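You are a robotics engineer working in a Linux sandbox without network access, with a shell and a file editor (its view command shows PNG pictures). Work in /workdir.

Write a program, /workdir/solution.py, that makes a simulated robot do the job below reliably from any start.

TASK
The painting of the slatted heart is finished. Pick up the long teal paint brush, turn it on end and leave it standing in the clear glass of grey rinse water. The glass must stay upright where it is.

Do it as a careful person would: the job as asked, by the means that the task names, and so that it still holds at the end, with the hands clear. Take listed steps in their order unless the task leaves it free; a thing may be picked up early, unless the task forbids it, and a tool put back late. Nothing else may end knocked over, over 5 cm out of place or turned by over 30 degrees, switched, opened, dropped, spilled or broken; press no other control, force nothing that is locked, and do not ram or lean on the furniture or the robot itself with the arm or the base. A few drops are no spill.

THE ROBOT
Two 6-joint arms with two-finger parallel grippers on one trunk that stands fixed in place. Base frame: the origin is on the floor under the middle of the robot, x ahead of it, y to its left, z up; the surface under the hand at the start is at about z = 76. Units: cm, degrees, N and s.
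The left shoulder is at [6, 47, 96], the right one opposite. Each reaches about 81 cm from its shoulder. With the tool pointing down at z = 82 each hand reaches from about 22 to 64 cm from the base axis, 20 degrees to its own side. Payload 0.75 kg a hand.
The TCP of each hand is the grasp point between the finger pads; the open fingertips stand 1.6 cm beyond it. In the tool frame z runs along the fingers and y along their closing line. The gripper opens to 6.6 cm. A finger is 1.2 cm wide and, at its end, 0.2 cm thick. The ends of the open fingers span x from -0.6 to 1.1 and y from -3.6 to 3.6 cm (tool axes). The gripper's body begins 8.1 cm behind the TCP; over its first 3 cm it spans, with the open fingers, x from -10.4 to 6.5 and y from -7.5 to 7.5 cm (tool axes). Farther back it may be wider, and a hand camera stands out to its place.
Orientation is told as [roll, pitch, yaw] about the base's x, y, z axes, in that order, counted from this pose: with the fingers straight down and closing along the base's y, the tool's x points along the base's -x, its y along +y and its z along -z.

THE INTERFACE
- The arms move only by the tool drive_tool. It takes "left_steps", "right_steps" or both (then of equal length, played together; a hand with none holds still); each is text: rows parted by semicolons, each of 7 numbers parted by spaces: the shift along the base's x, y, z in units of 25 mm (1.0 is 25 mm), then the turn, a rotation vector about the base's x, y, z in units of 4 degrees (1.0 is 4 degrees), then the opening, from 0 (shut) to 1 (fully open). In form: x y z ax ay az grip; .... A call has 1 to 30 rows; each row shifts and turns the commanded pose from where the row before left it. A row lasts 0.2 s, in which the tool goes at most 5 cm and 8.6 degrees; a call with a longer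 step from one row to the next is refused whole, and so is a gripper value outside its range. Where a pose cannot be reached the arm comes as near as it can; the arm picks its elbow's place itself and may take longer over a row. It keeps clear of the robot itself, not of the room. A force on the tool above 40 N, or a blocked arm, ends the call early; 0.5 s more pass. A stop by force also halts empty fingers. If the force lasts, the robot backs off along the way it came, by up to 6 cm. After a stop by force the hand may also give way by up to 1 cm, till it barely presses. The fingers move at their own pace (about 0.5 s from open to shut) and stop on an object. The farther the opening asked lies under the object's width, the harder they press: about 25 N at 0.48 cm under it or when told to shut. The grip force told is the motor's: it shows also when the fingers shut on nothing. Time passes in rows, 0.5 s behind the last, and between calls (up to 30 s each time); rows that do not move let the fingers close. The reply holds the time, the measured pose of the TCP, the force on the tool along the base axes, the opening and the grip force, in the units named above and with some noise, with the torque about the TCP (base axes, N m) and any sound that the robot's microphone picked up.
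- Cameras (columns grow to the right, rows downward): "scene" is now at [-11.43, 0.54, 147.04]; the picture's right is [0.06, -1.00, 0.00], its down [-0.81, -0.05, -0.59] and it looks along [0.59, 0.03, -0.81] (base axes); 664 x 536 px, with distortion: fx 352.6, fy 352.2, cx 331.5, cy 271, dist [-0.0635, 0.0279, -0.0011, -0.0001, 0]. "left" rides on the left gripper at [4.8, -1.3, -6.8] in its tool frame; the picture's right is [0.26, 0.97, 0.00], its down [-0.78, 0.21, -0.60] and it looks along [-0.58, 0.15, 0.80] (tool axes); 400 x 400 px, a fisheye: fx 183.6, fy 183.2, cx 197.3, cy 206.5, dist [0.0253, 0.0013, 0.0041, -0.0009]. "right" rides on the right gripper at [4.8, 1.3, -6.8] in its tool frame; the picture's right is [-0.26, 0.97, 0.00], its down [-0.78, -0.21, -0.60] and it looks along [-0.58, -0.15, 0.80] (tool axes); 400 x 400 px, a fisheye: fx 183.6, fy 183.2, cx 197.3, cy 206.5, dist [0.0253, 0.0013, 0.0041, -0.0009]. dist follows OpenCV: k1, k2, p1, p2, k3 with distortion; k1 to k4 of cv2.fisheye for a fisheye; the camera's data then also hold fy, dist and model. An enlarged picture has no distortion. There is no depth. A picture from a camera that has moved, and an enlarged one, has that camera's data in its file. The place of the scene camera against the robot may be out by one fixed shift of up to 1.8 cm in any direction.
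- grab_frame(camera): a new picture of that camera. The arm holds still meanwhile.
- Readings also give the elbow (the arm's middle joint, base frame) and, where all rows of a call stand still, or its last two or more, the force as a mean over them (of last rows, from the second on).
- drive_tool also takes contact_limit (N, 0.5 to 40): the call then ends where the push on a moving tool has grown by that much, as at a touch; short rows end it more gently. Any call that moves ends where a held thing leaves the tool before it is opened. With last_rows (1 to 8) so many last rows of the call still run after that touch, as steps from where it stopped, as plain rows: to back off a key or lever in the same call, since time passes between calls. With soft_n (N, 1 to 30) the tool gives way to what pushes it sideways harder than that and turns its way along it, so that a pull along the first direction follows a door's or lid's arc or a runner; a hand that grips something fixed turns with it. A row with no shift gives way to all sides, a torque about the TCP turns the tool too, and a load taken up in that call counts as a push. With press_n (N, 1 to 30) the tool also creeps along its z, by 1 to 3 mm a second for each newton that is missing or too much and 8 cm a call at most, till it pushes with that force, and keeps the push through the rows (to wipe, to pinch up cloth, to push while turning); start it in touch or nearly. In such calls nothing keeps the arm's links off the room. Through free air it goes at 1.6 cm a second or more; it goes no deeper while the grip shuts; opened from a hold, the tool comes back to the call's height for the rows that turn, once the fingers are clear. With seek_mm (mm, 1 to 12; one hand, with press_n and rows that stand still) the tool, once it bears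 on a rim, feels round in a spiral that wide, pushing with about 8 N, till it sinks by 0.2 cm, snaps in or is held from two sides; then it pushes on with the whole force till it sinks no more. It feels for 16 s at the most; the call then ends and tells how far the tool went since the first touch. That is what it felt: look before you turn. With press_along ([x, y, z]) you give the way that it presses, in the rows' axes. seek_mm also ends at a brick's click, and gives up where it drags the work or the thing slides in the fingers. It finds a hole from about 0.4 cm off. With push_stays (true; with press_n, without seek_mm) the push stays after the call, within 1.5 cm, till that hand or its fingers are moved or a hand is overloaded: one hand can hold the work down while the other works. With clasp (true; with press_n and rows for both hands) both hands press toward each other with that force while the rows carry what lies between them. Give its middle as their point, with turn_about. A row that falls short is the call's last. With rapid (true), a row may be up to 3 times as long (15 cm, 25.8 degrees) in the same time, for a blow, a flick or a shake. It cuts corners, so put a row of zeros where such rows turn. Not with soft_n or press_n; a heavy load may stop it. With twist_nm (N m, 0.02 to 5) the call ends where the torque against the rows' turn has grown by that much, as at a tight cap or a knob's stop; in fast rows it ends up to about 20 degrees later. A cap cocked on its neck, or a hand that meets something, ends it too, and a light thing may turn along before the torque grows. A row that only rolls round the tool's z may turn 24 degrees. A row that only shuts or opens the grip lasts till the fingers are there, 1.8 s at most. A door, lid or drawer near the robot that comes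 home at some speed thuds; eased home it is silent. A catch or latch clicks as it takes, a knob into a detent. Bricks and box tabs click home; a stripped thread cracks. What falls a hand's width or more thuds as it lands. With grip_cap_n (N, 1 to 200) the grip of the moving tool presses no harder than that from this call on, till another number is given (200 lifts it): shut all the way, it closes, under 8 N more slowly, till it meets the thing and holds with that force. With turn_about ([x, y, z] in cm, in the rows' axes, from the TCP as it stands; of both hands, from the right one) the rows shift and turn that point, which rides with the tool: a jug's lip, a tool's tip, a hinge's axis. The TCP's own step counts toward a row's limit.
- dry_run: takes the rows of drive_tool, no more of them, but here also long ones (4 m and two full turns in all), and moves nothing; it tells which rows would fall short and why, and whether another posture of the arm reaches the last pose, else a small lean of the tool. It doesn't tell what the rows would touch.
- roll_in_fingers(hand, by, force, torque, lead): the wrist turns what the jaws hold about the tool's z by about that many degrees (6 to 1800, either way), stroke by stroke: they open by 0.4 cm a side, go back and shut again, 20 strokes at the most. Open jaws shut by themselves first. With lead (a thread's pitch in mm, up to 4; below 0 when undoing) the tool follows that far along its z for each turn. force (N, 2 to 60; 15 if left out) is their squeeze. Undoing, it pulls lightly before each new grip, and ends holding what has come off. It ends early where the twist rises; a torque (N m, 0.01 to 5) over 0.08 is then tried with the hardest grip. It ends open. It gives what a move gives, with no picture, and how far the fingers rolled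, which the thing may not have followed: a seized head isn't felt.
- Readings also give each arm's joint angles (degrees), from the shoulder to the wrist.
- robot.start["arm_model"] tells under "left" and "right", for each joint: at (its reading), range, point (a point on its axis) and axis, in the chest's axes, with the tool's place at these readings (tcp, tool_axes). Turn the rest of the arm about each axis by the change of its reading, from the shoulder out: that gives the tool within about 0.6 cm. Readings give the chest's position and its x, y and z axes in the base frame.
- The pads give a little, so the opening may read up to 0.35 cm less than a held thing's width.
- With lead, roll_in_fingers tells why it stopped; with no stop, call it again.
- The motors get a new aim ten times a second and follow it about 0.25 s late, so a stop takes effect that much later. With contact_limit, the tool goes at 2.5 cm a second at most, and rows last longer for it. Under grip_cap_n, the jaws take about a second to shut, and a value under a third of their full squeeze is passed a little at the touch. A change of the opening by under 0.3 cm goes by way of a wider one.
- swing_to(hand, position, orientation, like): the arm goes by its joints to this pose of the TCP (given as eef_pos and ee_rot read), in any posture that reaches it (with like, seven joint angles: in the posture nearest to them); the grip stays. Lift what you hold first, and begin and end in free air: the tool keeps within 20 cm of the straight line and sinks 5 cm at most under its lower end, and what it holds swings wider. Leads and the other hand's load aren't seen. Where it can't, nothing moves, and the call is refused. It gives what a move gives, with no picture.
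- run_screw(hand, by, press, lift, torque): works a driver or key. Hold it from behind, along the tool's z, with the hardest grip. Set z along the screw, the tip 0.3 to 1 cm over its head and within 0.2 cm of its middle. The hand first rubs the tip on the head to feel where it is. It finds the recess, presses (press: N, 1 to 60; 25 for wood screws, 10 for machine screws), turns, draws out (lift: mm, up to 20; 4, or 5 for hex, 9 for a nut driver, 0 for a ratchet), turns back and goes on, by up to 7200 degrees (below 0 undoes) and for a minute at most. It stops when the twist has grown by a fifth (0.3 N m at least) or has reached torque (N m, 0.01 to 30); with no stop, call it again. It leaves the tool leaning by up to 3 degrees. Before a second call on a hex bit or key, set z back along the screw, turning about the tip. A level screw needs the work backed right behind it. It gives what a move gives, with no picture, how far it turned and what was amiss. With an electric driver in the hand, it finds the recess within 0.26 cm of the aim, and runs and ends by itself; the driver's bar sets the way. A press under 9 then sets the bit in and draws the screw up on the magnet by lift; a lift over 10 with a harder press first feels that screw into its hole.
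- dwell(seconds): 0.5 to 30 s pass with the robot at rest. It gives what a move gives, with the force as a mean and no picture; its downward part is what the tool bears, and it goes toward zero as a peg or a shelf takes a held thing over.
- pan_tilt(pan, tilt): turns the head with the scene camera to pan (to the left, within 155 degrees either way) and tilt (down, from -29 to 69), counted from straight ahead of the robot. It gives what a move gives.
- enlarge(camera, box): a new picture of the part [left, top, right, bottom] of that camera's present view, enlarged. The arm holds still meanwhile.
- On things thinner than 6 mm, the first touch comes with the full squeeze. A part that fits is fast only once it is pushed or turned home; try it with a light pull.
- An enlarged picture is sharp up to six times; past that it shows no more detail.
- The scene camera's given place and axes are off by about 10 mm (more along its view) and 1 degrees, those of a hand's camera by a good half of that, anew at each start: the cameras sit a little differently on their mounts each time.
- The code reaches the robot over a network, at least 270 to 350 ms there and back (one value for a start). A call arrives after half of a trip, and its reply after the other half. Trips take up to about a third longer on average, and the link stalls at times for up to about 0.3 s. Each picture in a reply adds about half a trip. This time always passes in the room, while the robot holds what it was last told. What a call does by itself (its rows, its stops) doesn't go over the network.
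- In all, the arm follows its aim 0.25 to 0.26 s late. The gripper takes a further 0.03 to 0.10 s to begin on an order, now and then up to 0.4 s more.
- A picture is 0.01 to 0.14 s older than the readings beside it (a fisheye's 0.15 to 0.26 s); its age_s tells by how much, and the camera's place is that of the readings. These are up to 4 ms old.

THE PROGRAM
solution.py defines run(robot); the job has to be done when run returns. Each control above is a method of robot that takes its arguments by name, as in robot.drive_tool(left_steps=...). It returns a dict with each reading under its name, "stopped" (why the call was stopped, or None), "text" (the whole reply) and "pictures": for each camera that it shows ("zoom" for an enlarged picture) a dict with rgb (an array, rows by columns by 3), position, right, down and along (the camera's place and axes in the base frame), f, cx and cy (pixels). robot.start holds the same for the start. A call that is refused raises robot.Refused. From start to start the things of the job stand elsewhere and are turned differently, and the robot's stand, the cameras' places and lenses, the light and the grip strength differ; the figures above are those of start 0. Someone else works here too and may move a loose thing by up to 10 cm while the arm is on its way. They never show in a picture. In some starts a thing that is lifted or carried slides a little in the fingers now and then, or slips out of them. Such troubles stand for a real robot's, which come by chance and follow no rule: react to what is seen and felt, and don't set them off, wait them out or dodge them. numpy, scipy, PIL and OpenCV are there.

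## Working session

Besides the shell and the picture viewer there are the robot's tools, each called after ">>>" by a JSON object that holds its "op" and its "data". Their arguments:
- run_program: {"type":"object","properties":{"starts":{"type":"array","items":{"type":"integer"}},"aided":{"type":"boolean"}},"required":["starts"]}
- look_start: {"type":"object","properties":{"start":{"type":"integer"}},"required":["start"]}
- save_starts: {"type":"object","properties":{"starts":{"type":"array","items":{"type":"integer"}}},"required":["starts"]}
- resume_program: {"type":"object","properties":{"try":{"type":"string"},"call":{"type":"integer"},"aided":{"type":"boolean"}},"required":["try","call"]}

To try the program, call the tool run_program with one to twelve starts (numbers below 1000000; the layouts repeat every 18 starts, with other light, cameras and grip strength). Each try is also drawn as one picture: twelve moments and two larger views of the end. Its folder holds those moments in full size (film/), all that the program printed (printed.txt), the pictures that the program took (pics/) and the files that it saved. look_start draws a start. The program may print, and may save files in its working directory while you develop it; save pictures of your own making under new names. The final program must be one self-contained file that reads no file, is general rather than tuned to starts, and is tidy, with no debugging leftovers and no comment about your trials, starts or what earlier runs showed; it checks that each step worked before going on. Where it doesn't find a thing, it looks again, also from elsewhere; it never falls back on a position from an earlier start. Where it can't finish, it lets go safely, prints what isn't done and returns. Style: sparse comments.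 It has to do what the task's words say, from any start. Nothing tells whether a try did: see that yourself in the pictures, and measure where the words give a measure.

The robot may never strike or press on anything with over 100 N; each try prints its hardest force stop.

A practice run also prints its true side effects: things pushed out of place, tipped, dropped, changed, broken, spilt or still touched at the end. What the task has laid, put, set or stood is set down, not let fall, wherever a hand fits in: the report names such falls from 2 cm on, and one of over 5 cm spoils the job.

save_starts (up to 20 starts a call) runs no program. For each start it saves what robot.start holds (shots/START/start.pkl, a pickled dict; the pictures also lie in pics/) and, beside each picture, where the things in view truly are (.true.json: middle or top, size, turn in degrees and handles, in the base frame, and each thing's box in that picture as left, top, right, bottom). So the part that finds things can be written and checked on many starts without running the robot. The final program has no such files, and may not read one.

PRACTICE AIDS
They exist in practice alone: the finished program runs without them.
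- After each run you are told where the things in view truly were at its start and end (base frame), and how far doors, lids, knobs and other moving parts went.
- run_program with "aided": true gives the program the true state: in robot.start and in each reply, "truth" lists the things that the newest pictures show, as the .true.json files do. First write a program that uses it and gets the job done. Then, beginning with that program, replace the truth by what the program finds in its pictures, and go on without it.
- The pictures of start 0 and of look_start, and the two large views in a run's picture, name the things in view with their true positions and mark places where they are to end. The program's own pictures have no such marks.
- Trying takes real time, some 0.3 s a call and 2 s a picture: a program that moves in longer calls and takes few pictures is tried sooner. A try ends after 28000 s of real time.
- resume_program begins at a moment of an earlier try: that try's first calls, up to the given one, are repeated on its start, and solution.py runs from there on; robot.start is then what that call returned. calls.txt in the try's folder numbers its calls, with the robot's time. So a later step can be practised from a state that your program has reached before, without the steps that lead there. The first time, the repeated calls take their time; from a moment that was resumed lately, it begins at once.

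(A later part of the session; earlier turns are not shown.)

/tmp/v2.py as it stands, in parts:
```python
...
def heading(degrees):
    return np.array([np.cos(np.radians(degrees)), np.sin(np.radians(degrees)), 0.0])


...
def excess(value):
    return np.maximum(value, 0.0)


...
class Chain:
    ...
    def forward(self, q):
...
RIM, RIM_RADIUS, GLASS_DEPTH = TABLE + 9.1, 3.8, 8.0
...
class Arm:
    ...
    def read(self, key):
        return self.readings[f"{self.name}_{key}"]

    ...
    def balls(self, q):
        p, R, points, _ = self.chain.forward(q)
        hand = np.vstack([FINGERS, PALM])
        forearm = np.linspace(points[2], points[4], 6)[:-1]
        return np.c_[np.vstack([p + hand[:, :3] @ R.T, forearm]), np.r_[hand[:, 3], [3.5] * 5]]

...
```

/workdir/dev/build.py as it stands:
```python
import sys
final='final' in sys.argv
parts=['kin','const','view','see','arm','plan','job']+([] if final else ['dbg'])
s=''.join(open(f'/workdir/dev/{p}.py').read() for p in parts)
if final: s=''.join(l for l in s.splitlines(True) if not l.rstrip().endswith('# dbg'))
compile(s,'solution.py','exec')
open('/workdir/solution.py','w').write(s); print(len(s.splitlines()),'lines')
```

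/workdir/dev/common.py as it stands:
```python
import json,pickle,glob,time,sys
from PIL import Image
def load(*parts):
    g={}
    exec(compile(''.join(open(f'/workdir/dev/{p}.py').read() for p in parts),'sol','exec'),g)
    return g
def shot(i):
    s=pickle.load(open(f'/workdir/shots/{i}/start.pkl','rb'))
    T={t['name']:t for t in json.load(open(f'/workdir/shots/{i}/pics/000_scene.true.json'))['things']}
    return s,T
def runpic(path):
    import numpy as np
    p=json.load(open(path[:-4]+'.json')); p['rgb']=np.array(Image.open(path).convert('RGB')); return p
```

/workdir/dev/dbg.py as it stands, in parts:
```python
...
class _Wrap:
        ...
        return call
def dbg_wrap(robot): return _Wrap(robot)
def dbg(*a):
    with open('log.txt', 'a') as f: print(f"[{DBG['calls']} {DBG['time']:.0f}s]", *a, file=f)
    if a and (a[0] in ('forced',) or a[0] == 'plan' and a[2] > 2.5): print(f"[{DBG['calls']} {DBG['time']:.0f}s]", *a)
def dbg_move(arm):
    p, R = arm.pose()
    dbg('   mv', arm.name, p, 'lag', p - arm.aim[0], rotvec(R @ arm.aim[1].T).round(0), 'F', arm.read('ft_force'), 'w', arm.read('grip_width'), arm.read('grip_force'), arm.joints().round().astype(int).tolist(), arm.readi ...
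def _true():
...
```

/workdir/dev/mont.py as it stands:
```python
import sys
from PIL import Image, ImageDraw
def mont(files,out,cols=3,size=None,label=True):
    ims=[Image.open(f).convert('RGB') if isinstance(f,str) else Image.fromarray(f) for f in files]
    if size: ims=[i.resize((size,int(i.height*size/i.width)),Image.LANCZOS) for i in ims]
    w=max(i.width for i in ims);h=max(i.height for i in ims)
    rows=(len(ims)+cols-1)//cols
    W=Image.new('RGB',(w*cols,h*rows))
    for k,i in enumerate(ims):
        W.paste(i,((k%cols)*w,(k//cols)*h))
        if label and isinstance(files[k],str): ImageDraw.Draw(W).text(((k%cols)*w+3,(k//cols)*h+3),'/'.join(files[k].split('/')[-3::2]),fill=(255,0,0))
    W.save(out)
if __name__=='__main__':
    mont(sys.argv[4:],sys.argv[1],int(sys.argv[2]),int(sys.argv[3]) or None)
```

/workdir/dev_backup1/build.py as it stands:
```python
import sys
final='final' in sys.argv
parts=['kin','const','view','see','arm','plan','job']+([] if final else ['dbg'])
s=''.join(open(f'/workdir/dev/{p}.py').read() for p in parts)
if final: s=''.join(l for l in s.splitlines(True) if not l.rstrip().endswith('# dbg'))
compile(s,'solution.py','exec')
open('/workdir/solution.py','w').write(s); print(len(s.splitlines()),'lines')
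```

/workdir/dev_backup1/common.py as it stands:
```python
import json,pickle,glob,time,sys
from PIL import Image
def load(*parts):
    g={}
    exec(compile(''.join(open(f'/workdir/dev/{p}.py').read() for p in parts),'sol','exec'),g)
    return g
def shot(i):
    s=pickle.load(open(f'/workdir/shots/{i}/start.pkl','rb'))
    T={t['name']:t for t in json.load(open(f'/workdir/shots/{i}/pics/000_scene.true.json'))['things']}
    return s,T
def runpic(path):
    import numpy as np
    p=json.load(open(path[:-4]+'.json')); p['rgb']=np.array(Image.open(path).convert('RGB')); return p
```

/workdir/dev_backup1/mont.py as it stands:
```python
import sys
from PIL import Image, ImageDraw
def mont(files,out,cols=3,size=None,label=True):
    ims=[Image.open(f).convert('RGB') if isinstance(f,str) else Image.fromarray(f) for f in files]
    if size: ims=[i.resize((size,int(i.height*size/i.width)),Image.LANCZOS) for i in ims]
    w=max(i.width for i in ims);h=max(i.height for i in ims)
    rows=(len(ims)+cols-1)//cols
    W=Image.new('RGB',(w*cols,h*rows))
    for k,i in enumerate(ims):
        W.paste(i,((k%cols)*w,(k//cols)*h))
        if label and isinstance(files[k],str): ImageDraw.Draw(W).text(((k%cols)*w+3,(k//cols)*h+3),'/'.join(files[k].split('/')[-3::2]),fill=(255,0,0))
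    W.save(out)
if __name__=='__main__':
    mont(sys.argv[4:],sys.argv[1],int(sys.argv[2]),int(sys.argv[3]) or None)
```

```bash
cd /workdir; python3 - <<'E'
p='dev/dbg.py'
s=open(p).read()
s=s.replace("def dbg_wrap(robot): return _Wrap(robot)","""def dbg_wrap(robot):
    w = _Wrap(robot)
    pics = dict(w.start.get('pictures') or {})
    for c in ('scene', 'left', 'right'):
        if c not in pics: pics[c] = w.grab_frame(camera=c)['pictures'][c]
    w.start = dict(w.start, pictures=pics)
    return w""")
open(p,'w').write(s)
E
python3 dev/build.py
```

```text
1279 lines
```

>>> {"op": "resume_program", "data": {"try": "035_start140", "call": 13, "aided": true}}

```text
start 140: the program ran to its end; ended at 218 s after 101 calls; force stops 0; side effects: none; picture: runs/039_start140/film.png
truly, at the start (base frame, cm): teal flat brush middle [52.0, -8.9, 76.4], turned -91.0 degrees; rinse glass middle [43.2, 2.2, 80.6], turned -178.0 degrees
truly, at the end (base frame, cm): teal flat brush middle [47.8, 1.5, 86.7], turned -176.0 degrees; rinse glass middle [43.5, 1.5, 80.6], turned 180.0 degrees; pine plaque middle [68.0, 22.0, 76.6], turned -90.0 degrees; fine brush middle [69.9, 9.0, 76.4], turned -2.0 degrees; small wooden heart middle [62.9, 36.0, 76.3], turned -80.0 degrees; wide brush middle [71.0, 4.6, 76.5], turned 2.0 degrees; slatted wooden heart middle [77.9, -26.8, 76.4], turned 154.0 degrees; sanding block middle [80.0, 20.0, 77.4], turned -85.0 degrees
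[4 35s] plan ('left', Grip(pitch=36, roll=0, length=20), np.True_) 6.4
Setback: the fingers missed the brush
[26 80s] plan ('left', Grip(pitch=36, roll=7, length=20), np.True_) 6.6
Setback: the fingers missed the brush
[49 122s] plan ('left', Grip(pitch=36, roll=-7, length=20), np.True_) 6.6
The brush stands in the glass.
```

```bash
cd /workdir; cut -c1-220 runs/039_start140/log.txt | grep -v travel | sed -n 1,100p
```

```text
[4 35s]   table view 1 (array([53.33, -5.75, 76.4 ]), -90, 17.9) None
[4 35s] survey brush [53.33 -5.75 76.4 ] -90 17.9 glass [44.27  0.82 85.1 ] ([52.0, -3.8, 76.4], -91.0) [43.2, 2.2, 80.6]
[4 35s] plan ('left', Grip(pitch=36, roll=0, length=20), np.True_) 6.4
[5 47s]    mv left [52.97  3.6  91.05] lag [-0.2   0.49 -0.32] [ 3.  0. -0.] F [-20.6, 15.3, -0.6] w 4.59 0.1 [34, 51, 43, 30, 68, 117] 
[6 47s] hand look [51.46 -5.4  76.4 ] -91.9 score 19.7 True lateral 1.24 ([52.0, -3.8, 76.4], -91.0)
[6 47s]   rim from hand [-1.61  1.3   0.8 ] [-2.29  1.22  0.  ] brush shift [-1.76  0.34  0.  ]
[7 50s]    mv left [51.92  3.27 84.93] lag [-0.02  0.38  0.32] [ 2. -0. -0.] F [2.7, -1.6, 4.8] w 3.97 0.1 [35, 52, 55, 36, 57, 107] 
[8 51s]    mv left [51.7   3.33 84.04] lag [-0.07  0.33  0.06] [2. 0. 0.] F [-13.2, 9.9, 1.5] w 3.97 0.1 [35, 53, 55, 36, 56, 107] 
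[9 51s] hand look [51.62 -6.21 76.4 ] -91.7 score 18.7 True lateral -0.2 ([52.0, -3.8, 76.4], -91.0)
[10 53s]    mv left [51.67  2.81 80.46] lag [-0.27  0.57 -0.17] [3. 1. 1.] F [-18.4, 14.5, 5.3] w 3.29 0.0 [35, 57, 54, 37, 54, 106] 
[11 54s]    mv left [51.95  2.46 80.69] lag [-0.2   0.45 -0.17] [2. 1. 0.] F [-12.2, 10.2, 4.3] w 3.29 0.0 [35, 58, 52, 37, 54, 105] 
[12 57s]    mv left [51.97  2.42 78.92] lag [-0.18  0.41 -0.  ] [2. 0. 0.] F [-9.0, 7.2, 6.1] w 3.29 0.0 [35, 59, 52, 38, 53, 104] 
[13 58s]    mv left [52.01  2.32 78.95] lag [-0.14  0.31  0.38] [2. 0. 0.] F [-8.7, 7.8, 8.3] w 3.29 0.1 [35, 59, 52, 38, 52, 103] 
[14 59s]    mv left [52.05  2.29 78.96] lag [-0.1   0.28  0.74] [2. 0. 0.] F [-12.3, 11.7, 11.5] w 3.29 0.1 [35, 60, 52, 39, 52, 103] 
[15 60s]    mv left [52.17  2.24 79.02] lag [0.02 0.23 1.15] [1. 0. 0.] F [-1.3, 3.9, 11.7] w 3.29 0.0 [35, 60, 52, 39, 52, 103] 
[16 62s]    mv left [52.2   2.22 79.01] lag [0.05 0.21 1.49] [1. 0. 1.] F [-13.9, 13.9, 15.4] w 3.29 0.1 [35, 60, 52, 39, 52, 103] 
[17 63s]    mv left [52.42  2.21 78.95] lag [0.27 0.2  1.78] [1. 0. 1.] F [-15.4, 15.5, 18.4] w 3.29 0.0 [35, 60, 52, 40, 52, 103] 
[18 64s]    mv left [52.47  2.24 78.92] lag [0.32 0.23 1.15] [1. 0. 1.] F [-7.2, 8.9, 12.1] w 3.29 0.0 [35, 60, 52, 40, 52, 103] 
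[19 64s] hand look [51.45 -7.26 76.4 ] -91.9 score 17.0 True lateral 0.73 ([52.0, -3.8, 76.4], -91.0)
[20 66s]    mv left [52.5   2.27 78.93] lag [0.35 0.26 1.16] [1. 0. 1.] F [-18.2, 15.6, 12.0] w 1.61 0.0 [35, 60, 52, 40, 52, 103] 
[21 68s]    mv left [52.51  2.28 78.92] lag [0.36 0.27 1.15] [1. 0. 1.] F [-17.5, 14.8, 12.2] w 0.02 26.3 [35, 60, 52, 39, 52, 103] 
[22 70s]    mv left [52.42  2.27 78.92] lag [0.27 0.26 1.15] [1. 0. 1.] F [2.1, -2.8, 0.1] w 2.62 0.2 [35, 60, 52, 40, 52, 103] 
[23 74s]    mv left [ 51.24   2.84 102.11] lag [ 0.52 -0.17 -3.1 ] [3. 2. 0.] F [1.3, -0.4, -7.7] w 2.62 0.1 [35, 44, 38, 31, 74, 123] 
[24 75s]    mv left [ 51.25   2.86 102.2 ] lag [ 0.53 -0.15 -3.01] [3. 2. 0.] F [6.7, -5.3, -4.8] w 6.58 0.1 [35, 44, 38, 31, 74, 123] 
[25 80s]    mv left [ 33.48  39.78 106.19] lag [ 0.48 -0.22  0.19] [-0. -0.  0.] F [13.6, -3.7, 3.7] w 6.58 0.0 [14, -14, 105, 0, 89, 14] 
[26 80s]   table view 2 (array([51.88, -5.25, 76.4 ]), -90, 17.5) None
[26 80s] survey brush [51.88 -5.25 76.4 ] -90 17.5 glass [42.89  1.23 85.1 ] ([52.0, -3.8, 76.4], -91.0) [43.3, 2.1, 80.6]
[26 80s] plan ('left', Grip(pitch=36, roll=7, length=20), np.True_) 6.6
[27 89s]    mv left [51.59  4.11 91.19] lag [-0.14  0.57 -0.21] [ 3.  0. -0.] F [-16.6, 13.6, 1.3] w 4.6 0.1 [36, 43, 59, 28, 56, 112] 
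[28 89s] hand look [51.5 -5.4 76.4] -91.6 score 19.7 True lateral -0.03 ([52.0, -3.8, 76.4], -91.0)
[28 89s]   rim from hand [0.31 1.1  1.88] [-1.    0.87  0.  ] brush shift [-0.29 -0.15  0.  ]
[29 92s]    mv left [51.62  2.95 84.97] lag [-0.13  0.14  0.46] [ 2. -0. -0.] F [2.3, -2.5, 5.7] w 4.02 0.1 [36, 48, 63, 36, 47, 102] 
[30 93s]    mv left [51.56  3.33 84.18] lag [-0.19  0.08  0.34] [ 1. -0.  0.] F [2.9, -1.9, 4.4] w 4.02 0.1 [36, 48, 64, 37, 46, 101] 
[31 93s] hand look [51.63 -6.1  76.4 ] -91.5 score 18.8 True lateral -0.18 ([52.0, -3.8, 76.4], -91.0)
[32 95s]    mv left [51.8   3.16 80.54] lag [-0.12  0.56  0.19] [2. 0. 1.] F [-15.1, 11.9, 5.6] w 3.28 0.1 [36, 53, 62, 37, 44, 101] 
[33 96s]    mv left [51.91  2.83 80.52] lag [0.06 0.71 0.01] [2. 0. 1.] F [-9.9, 10.1, 5.4] w 3.27 0.0 [36, 53, 62, 38, 44, 100] 
[34 98s]    mv left [51.97  2.57 79.79] lag [0.12 0.45 0.83] [ 1. -0.  1.] F [-8.8, 11.4, 11.7] w 3.27 0.0 [36, 54, 62, 39, 43, 98] 
[35 100s]    mv left [52.    2.49 79.83] lag [0.15 0.37 1.22] [ 1. -0.  1.] F [-9.5, 11.2, 14.2] w 3.31 0.1 [36, 54, 62, 39, 43, 98] 
[36 101s]    mv left [52.11  2.35 79.84] lag [0.26 0.23 1.58] [ 1. -0.  1.] F [-16.6, 16.5, 16.1] w 3.31 0.1 [36, 54, 61, 40, 43, 98] 
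[37 102s]    mv left [52.14  2.24 79.85] lag [0.29 0.12 1.94] [ 0. -0.  1.] F [-10.3, 11.8, 19.0] w 3.31 0.0 [36, 54, 61, 40, 43, 98] 
[38 103s]    mv left [52.17  2.19 79.87] lag [0.32 0.07 2.31] [ 0. -0.  1.] F [-15.6, 16.0, 21.1] w 3.31 0.1 [36, 55, 61, 40, 42, 98] 
[39 104s]    mv left [52.22  2.1  79.9 ] lag [ 0.37 -0.02  2.69] [-0. -0.  1.] F [-16.3, 16.4, 23.5] w 3.31 0.1 [36, 55, 61, 41, 42, 98] 
[40 106s]    mv left [52.24  2.09 79.9 ] lag [ 0.39 -0.03  2.09] [-0. -0.  1.] F [-6.3, 8.6, 17.2] w 3.31 0.1 [36, 55, 61, 41, 42, 98] 
[41 106s] hand look [51.56 -6.86 76.4 ] -91.6 score 17.6 True lateral 0.57 ([52.0, -3.8, 76.4], -91.0)
[42 108s]    mv left [52.24  2.15 79.86] lag [0.39 0.03 2.05] [ 0. -0.  2.] F [-15.7, 14.9, 17.3] w 1.57 0.0 [36, 55, 61, 40, 42, 98] 
[43 109s]    mv left [52.26  2.13 79.87] lag [0.41 0.01 2.24] [ 0. -0.  2.] F [-18.9, 16.5, 18.5] w 1.57 0.0 [36, 55, 61, 40, 42, 98] 
[44 110s]    mv left [52.27  2.09 79.86] lag [ 0.42 -0.03  2.23] [0. 0. 1.] F [-12.1, 11.7, 19.0] w 0.0 25.8 [36, 55, 60, 40, 43, 98] 
[45 112s]    mv left [52.21  2.17 79.8 ] lag [0.36 0.05 2.17] [1. 0. 1.] F [-11.5, 8.4, 1.1] w 2.59 0.0 [36, 55, 60, 40, 43, 99] 
[46 116s]    mv left [ 51.     2.92 102.51] lag [ 0.42 -0.14 -2.76] [3. 2. 1.] F [8.9, -6.4, -3.9] w 2.59 0.1 [37, 38, 48, 27, 66, 119] 
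[47 117s]    mv left [ 51.03   2.99 102.61] lag [ 0.45 -0.07 -2.66] [3. 2. 1.] F [5.9, -4.7, -4.9] w 6.6 0.0 [37, 38, 48, 27, 66, 120] 
[48 122s]    mv left [ 33.34  39.86 106.  ] lag [ 0.34 -0.14  0.  ] [-0. -0. -0.] F [12.3, -3.1, 3.5] w 6.6 0.0 [14, -15, 106, 0, 89, 14] 
[49 122s]   table view 3 (array([52.32, -4.9 , 76.4 ]), -90, 16.3) None
[49 122s] survey brush [52.32 -4.9  76.4 ] -90 16.3 glass [43.57  1.06 85.1 ] ([52.0, -3.8, 76.4], -91.0) [43.5, 1.5, 80.6]
[49 122s] plan ('left', Grip(pitch=36, roll=-7, length=20), np.True_) 6.6
[50 132s]    mv left [52.03  4.61 91.38] lag [-0.27  0.66  0.01] [ 3.  1. -0.] F [-21.0, 14.6, -0.4] w 4.56 0.1 [33, 50, 46, 32, 70, 122] 
[51 132s] hand look [51.61 -5.65 76.4 ] -91.9 score 19.6 True lateral 0.03 ([52.0, -3.8, 76.4], -91.0)
[51 132s]   rim from hand [0.12 0.7  2.  ] [-1.6   0.23  0.  ] brush shift [-0.62 -0.75  0.  ]
[52 136s]    mv left [51.94  3.06 84.26] lag [-0.35  0.6  -0.03] [2. 1. 0.] F [-21.8, 15.8, 2.7] w 4.0 0.1 [34, 59, 44, 37, 67, 113] 
[53 136s] hand look [51.62 -6.21 76.4 ] -91.9 score 18.6 True lateral -0.11 ([52.0, -3.8, 76.4], -91.0)
[54 138s]    mv left [52.1   2.52 80.86] lag [-0.28  0.55  0.13] [2. 1. 0.] F [-22.6, 15.1, 4.7] w 3.31 0.0 [34, 63, 41, 37, 66, 112] 
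[55 140s]    mv left [52.2   2.45 78.99] lag [-0.07  0.4   0.12] [ 2.  0. -0.] F [3.6, -1.3, 2.9] w 3.31 0.1 [34, 65, 42, 38, 63, 110] 
[56 142s]    mv left [52.12  2.44 78.5 ] lag [-0.1   0.36 -0.04] [2. 0. 0.] F [7.8, -4.7, 3.0] w 3.31 0.0 [34, 65, 43, 38, 62, 109] 
[57 143s]    mv left [52.02  2.55 77.99] lag [-0.15  0.43 -0.22] [2. 0. 0.] F [6.0, -3.1, 3.0] w 3.26 0.0 [34, 65, 44, 39, 61, 108] 
[58 144s]    mv left [52.05  2.53 77.98] lag [-0.07  0.38  0.1 ] [2. 0. 0.] F [3.0, -0.8, 4.0] w 3.26 0.0 [34, 65, 44, 39, 61, 108] 
[59 146s]    mv left [52.1   2.54 77.93] lag [0.03 0.35 0.37] [ 2.  0. -0.] F [15.8, -7.1, 6.9] w 3.2 0.0 [34, 65, 44, 39, 60, 108] 
[60 147s]    mv left [52.11  2.53 77.9 ] lag [0.09 0.31 0.67] [1. 0. 0.] F [16.6, -7.6, 8.7] w 3.2 0.1 [34, 64, 46, 40, 59, 107] 
[61 148s]    mv left [52.12  2.53 77.89] lag [0.16 0.27 0.98] [1. 0. 0.] F [14.0, -5.2, 11.4] w 3.2 0.1 [34, 64, 46, 40, 59, 107] 
[62 150s]    mv left [52.1   2.53 77.91] lag [0.14 0.27 0.4 ] [1. 0. 0.] F [14.5, -7.7, 5.3] w 3.23 0.0 [34, 64, 46, 40, 59, 107] 
[63 150s] hand look [51.45 -7.96 76.4 ] -92.0 score 14.2 True lateral 0.21 ([52.0, -3.8, 76.4], -91.0)
[64 152s]    mv left [52.15  2.62 77.88] lag [0.19 0.36 0.37] [ 2. -0.  0.] F [4.2, -0.8, 4.7] w 1.55 0.7 [34, 64, 46, 40, 59, 107] 
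[65 153s]    mv left [52.15  2.61 77.88] lag [0.19 0.35 0.5 ] [ 2. -0.  0.] F [2.8, 1.3, 5.7] w 1.55 0.1 [34, 64, 46, 40, 59, 107] 
[66 154s]    mv left [52.15  2.63 77.84] lag [0.19 0.37 0.46] [ 2. -0.  0.] F [-14.5, 9.9, 6.7] w 0.5 33.0 [34, 64, 46, 40, 59, 107] 
[67 156s]    mv left [51.51  2.86 79.76] lag [-0.45  0.6  -2.62] [3. 2. 0.] F [23.2, -16.5, -9.2] w 0.5 33.1 [34, 61, 47, 38, 62, 110] 
[68 160s]    mv left [ 50.35   3.48 106.11] lag [ 0.52 -0.22 -2.67] [4. 2. 0.] F [14.9, -10.2, 0.2] w 0.5 33.5 [34, 44, 31, 33, 82, 130] 
[68 160s] order [3.0, 4.0]
[69 168s]    mv left [ 50.16   4.75 110.02] lag [ 0.52 -0.28 -2.16] [1. 2. 0.] F [23.1, -14.3, 5.5] w 0.51 32.6 [32, 28, 59, 48, 61, -33] 
[70 173s]    mv right [ 42.91 -19.1  101.76] lag [-0.65 -0.72  0.09] [ 0.  2. -0.] F [-14.2, -5.2, -1.3] w 6.6 0.0 [18, 14, 94, 53, 73, -97] 
[72 174s]    mv left [ 49.9    5.16 110.18] lag [ 0.79 -0.09 -2.11] [ 0.  2. -0.] F [21.8, -12.7, 5.2] w 0.51 32.9 [31, 26, 63, 49, 58, -36] 
[73 176s]    mv left [ 49.56   5.01 110.22] lag [ 0.71 -0.1  -2.09] [ 0.  2. -0.] F [22.6, -12.4, 4.9] w 0.51 33.3 [32, 25, 64, 49, 57, -36] 
[74 176s]   sight scene f 1366 rim [-3.06 -0.19  3.29] [-0.  0.] (12.6, True)
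[75 176s]   sight right f 291 rim [-1.81  0.97  1.87] [ 0.03 -0.04] (11.6, True)
[75 176s]   fit cost 1.7 n 2
[75 176s] measure tip [-0.23 -0.06  7.23] axis [-0.36 -0.1  -0.93] hold [0.84 0.02 0.54] 19.05 G [43.07  2.14 84.65] centre err [-0.21 -0.07 -0.49] foot [92.4, 115.3] glass [43.5, 1.5, 80.6] 0
[76 181s]    mv left [ 48.55   4.74 104.71] lag [ 0.47  0.02 -1.87] [1. 2. 0.] F [18.3, -10.8, 1.4] w 0.51 33.3 [33, 24, 76, 54, 49, -46] 
[77 182s]    mv left [ 48.52   4.7  104.72] lag [ 0.2   0.11 -1.64] [0. 2. 0.] F [1.7, 0.0, -2.7] w 0.51 32.7 [33, 24, 76, 55, 49, -46] 
[78 183s]    mv left [ 48.55   4.62 104.84] lag [-0.04  0.11 -1.29] [0. 2. 0.] F [-6.5, 3.4, -5.0] w 0.51 33.1 [33, 24, 76, 55, 49, -46] 
[79 183s]   sight scene f 1517 rim [-2.49 -1.13  3.79] [-0.  0.] (14.3, True)
[80 183s]   sight right f 338 rim [-1.26 -0.02  2.33] [ 0.03 -0.04] (12.1, True)
[80 183s]   fit cost 0.7 n 2
[80 183s] measure tip [-0.99 -0.38  1.93] axis [-0.35 -0.1  -0.93] hold [0.84 0.03 0.54] 18.61 G [43.23  2.13 84.89] centre err [-0.22  0.   -0.43] foot [87.1, 110.1] glass [43.5, 1.5, 80.6] 0
[81 189s]    mv left [ 48.6    4.52 102.14] lag [0.02 0.08 0.44] [-1.  0. -0.] F [1.3, -0.6, 6.2] w 0.51 32.7 [33, 25, 80, 60, 45, -55] 
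[82 190s]    mv left [ 48.57   4.54 100.42] lag [0.05 0.08 0.46] [-1.  0. -0.] F [1.6, 0.2, 5.1] w 0.51 32.6 [33, 26, 82, 63, 44, -58] 
[83 190s]   sight scene f 1702 rim [-2.63 -1.12  3.52] [-0.  0.] (15.8, True)
[84 190s]   sight right f 372 rim [-1.44 -0.04  2.13] [ 0.03 -0.04] (13.5, True)
[84 190s]   fit cost 0.4 n 2
[84 190s] measure tip [-0.59 -0.74 -2.67] axis [-0.32 -0.12 -0.94] hold [0.84 0.03 0.54] 18.52 G [43.36  2.06 85.05] centre err [-0.13 -0.13 -0.25] foot [82.4, 105.5] glass [43.5, 1.5, 80.6] 0
[85 195s]    mv left [48.19  4.8  97.5 ] lag [0.08 0.06 0.36] [-1.  0. -0.] F [2.2, 0.4, 5.7] w 0.51 32.7 [33, 27, 86, 68, 42, -65] 
[86 195s]   sight scene f 1803 rim [-2.83 -1.05  3.41] [-0.  0.] (15.6, True)
[87 195s]   sight right f 396 rim [-1.59  0.09  1.94] [ 0.03 -0.04] (13.5, True)
[87 195s]   fit cost 0.1 n 2
```

```bash
cd /workdir; cat > /tmp/t12.py <<'E'
import sys; sys.path.insert(0,'/workdir/dev')
from common import *
g={}; exec(open('/tmp/v2.py').read(),g); globals().update(g)
np.set_printoptions(precision=2,suppress=True,linewidth=200)
s,T=shot(14)
arm=Arm(None,s,'left')
for name,p,q,gl in (('c1',(51.97,2.42,78.92),[35,59,52,38,53,104],(43.2,2.2)),('c2',(51.97,2.57,79.79),[36,54,62,39,43,98],(43.3,2.1)),('free',(52.05,2.53,77.9),[34,64,46,40,59,107],(43.5,1.5))):
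    q=np.array(q,float); P,R=arm.chain.forward(q)[:2]
    b=arm.balls(q); b[:,:3]+=np.array(p)-P
    glass=np.array([*gl,RIM])
    x,y,z,r=b.T
    gap=np.hypot(excess(np.hypot(x-glass[0],y-glass[1])-4),excess(z-RIM))-r
    print(name,P,'gaps',gap[:14])
    ring=np.array([glass+3.9*heading(a) for a in range(-30,121,15)])
    print(((ring-p)@R).round(1).tolist())
E
python3 /tmp/t12.py; P=runs/034_start126/pics; python3 dev/mont.py /tmp/m.png 3 440 $P/048_zoom.png $P/054_zoom.png $P/098_zoom.png $P/092_zoom.png $P/094_zoom.png $P/110_zoom.png
```

```text
c1 [52.39  2.53 79.56] gaps [ 5.66  2.07  5.92  0.88  6.07  0.76  8.16  0.73  3.53  3.06  7.38  8.91  6.53 10.32]
[[5.6, 5.3, -3.6], [4.8, 4.9, -4.2], [4.0, 4.8, -4.8], [3.2, 4.9, -5.4], [2.4, 5.4, -6.0], [1.8, 6.0, -6.4], [1.3, 6.8, -6.8], [1.1, 7.8, -7.0], [1.0, 8.8, -7.1], [1.1, 9.8, -7.0], [1.5, 10.7, -6.8]]
c2 [52.11  2.9  79.75] gaps [ 5.54  1.98  5.54  0.59  5.45  0.35  7.62  0.61  3.13  2.61  7.1   8.78  6.34 10.21]
[[5.6, 4.5, -3.3], [4.8, 4.1, -3.8], [4.0, 4.0, -4.4], [3.2, 4.2, -5.0], [2.4, 4.6, -5.6], [1.9, 5.2, -6.1], [1.4, 6.0, -6.6], [1.2, 7.0, -6.9], [1.2, 8.0, -7.1], [1.4, 9.0, -7.1], [1.8, 9.9, -6.9]]
free [52.03  2.68 77.7 ] gaps [ 5.48  1.93  6.12  1.22  6.68  1.54  8.94  1.51  4.34  3.48  8.2   9.67  7.18 10.88]
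[[6.5, 5.8, -3.4], [5.7, 5.5, -4.0], [4.9, 5.3, -4.7], [4.1, 5.5, -5.3], [3.3, 5.9, -5.8], [2.7, 6.5, -6.2], [2.1, 7.3, -6.5], [1.8, 8.3, -6.7], [1.6, 9.3, -6.6], [1.7, 10.3, -6.5], [1.9, 11.2, -6.1]]
```

View /tmp/m.png

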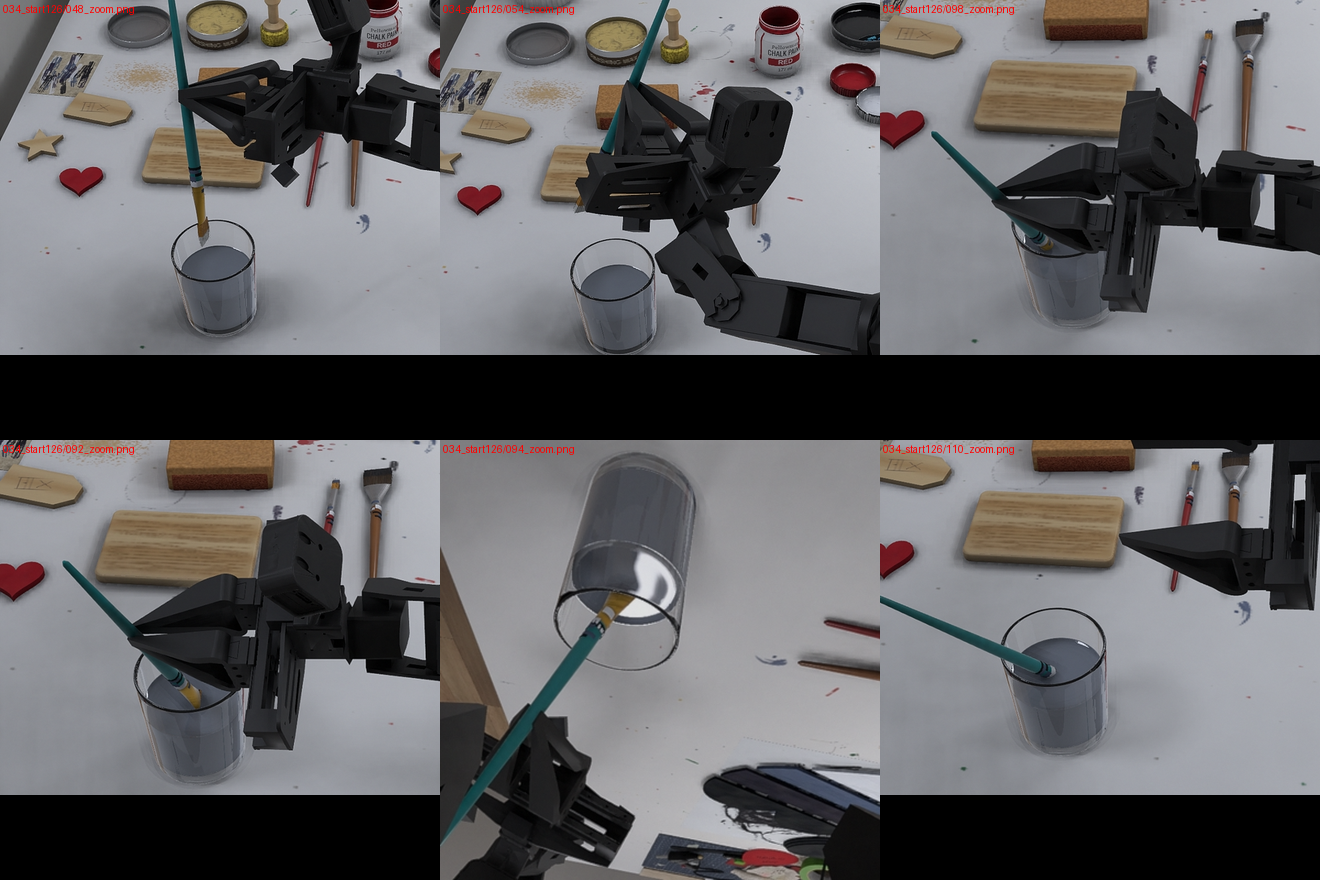

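```bash
cd /workdir; cat /tmp/t7.py | head -40; python3 - <<'E'
import re,glob,numpy as np
H=[]
for f in sorted(glob.glob('/workdir/runs/0[23]*/log.txt')):
    n=int(f.split('/')[-2][:3])
    if n<27: continue
    L=open(f).read().splitlines(); grip=None
    for i,l in enumerate(L):
        m=re.search(r"plan \('(\w+)', Grip\(pitch=(-?\d+), roll=(-?\d+)",l) or re.search(r"forced \(()Grip\(pitch=(-?\d+), roll=(-?\d+)",l)
        if m: grip=(int(m[2]),int(m[3]))
        if 'hand look' in l and i and ' mv ' in L[i-1] and grip:
            m=re.search(r"mv (\w+) \[\s*(\S+)\s+(\S+)\s+(\S+?)\s*\] lag \[\s*(\S+)\s+(\S+)\s+(\S+?)\s*\]",L[i-1])
            z=float(m[4])
            if z<81:
                p,r=np.radians(grip); h=z-1.6*np.cos(p)*np.cos(r)-0.6*abs(np.sin(p))-1.85*abs(np.sin(r))-76
                H.append((round(h,2),f.split('/')[-2],m[1],grip,float(m[2]),float(m[3])))
H.sort(); print(len(H)); print(np.percentile([h[0] for h in H],[0,5,25,50,75,95,100])); print(*H[:3],*H[-10:],sep='\n')
E
```

```text
import sys; sys.path.insert(0,'dev')
from common import *
import numpy as np
from multiprocessing import Pool
g=load('kin','const','view','see','arm','plan'); LOG=[]; g['dbg']=lambda *a:LOG.append(a); globals().update(g)
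np.set_printoptions(precision=1,suppress=True,linewidth=200)
I=lambda q:None if q is None else np.round(q).astype(int).tolist()
def one(a):
    i,dx,dy=a
    s,T=shot(i); A=[Arm(None,s,h) for h in('left','right')]
    B=np.array(T['teal flat brush']['centre']);yaw=T['teal flat brush']['yaw'];G=np.array(T['rinse glass']['centre'])+[dx,dy,0];G[2]=RIM
    u=heading(yaw)
    b=Brush(B+5.95*u,u,0,True); eye=np.array([-11,0.7,148.]); t=time.time()
    arm,grip,direct=plan_grip(A,b,G,eye,[])
    q=grasp_pose(arm,b,grip)[2]
    h=fresh_hold(grip)
    P=plan_placing(arm,h,G,eye,q)
    low=None if P.R is None else arm.chain.solve(tip_goal(G,P.lean,-8)-P.R@tip_in_tool(h),P.R)
    return i,(dx,dy),arm.name,tuple(grip),bool(direct),float(LOG[-1][2]),'grip',I(q),'hover',I(P.hover),'low',I(low),round(float(P.cost),1)
if __name__=='__main__':
    with Pool(4) as P: R=P.map(one,[(i,0,0) for i in range(18)]+[(17,x,y) for x in(-2,2) for y in (-2,2)])
    for r in R: print(*r)
83
[-0.33  -0.129 -0.025  0.05   0.135  0.359  2.04 ]
(np.float64(-0.33), '028_start53', 'left', (0, -7), 30.41, -7.58)
(np.float64(-0.28), '031_start17', 'left', (0, 0), 31.39, -5.17)
(np.float64(-0.26), '028_start71', 'left', (0, 0), 31.0, -2.34)
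(np.float64(0.26), '027_start28', 'right', (0, 0), 45.79, -19.79)
(np.float64(0.34), '031_start0', 'right', (12, 0), 54.7, -31.65)
(np.float64(0.35), '029_start54', 'right', (12, 0), 50.66, -26.92)
(np.float64(0.35), '029_start64', 'right', (0, 0), 41.0, -10.4)
(np.float64(0.35), '032_start0', 'right', (12, 0), 50.63, -27.52)
(np.float64(0.36), '031_start0', 'right', (12, 0), 50.67, -27.61)
(np.float64(0.38), '031_start17', 'right', (0, 0), 31.27, -16.91)
(np.float64(0.45), '029_start72', 'right', (12, 0), 46.7, -17.53)
(np.float64(1.27), '039_start140', 'left', (36, 0), 52.47, 2.24)
(np.float64(2.04), '039_start140', 'left', (36, 7), 52.24, 2.09)
```

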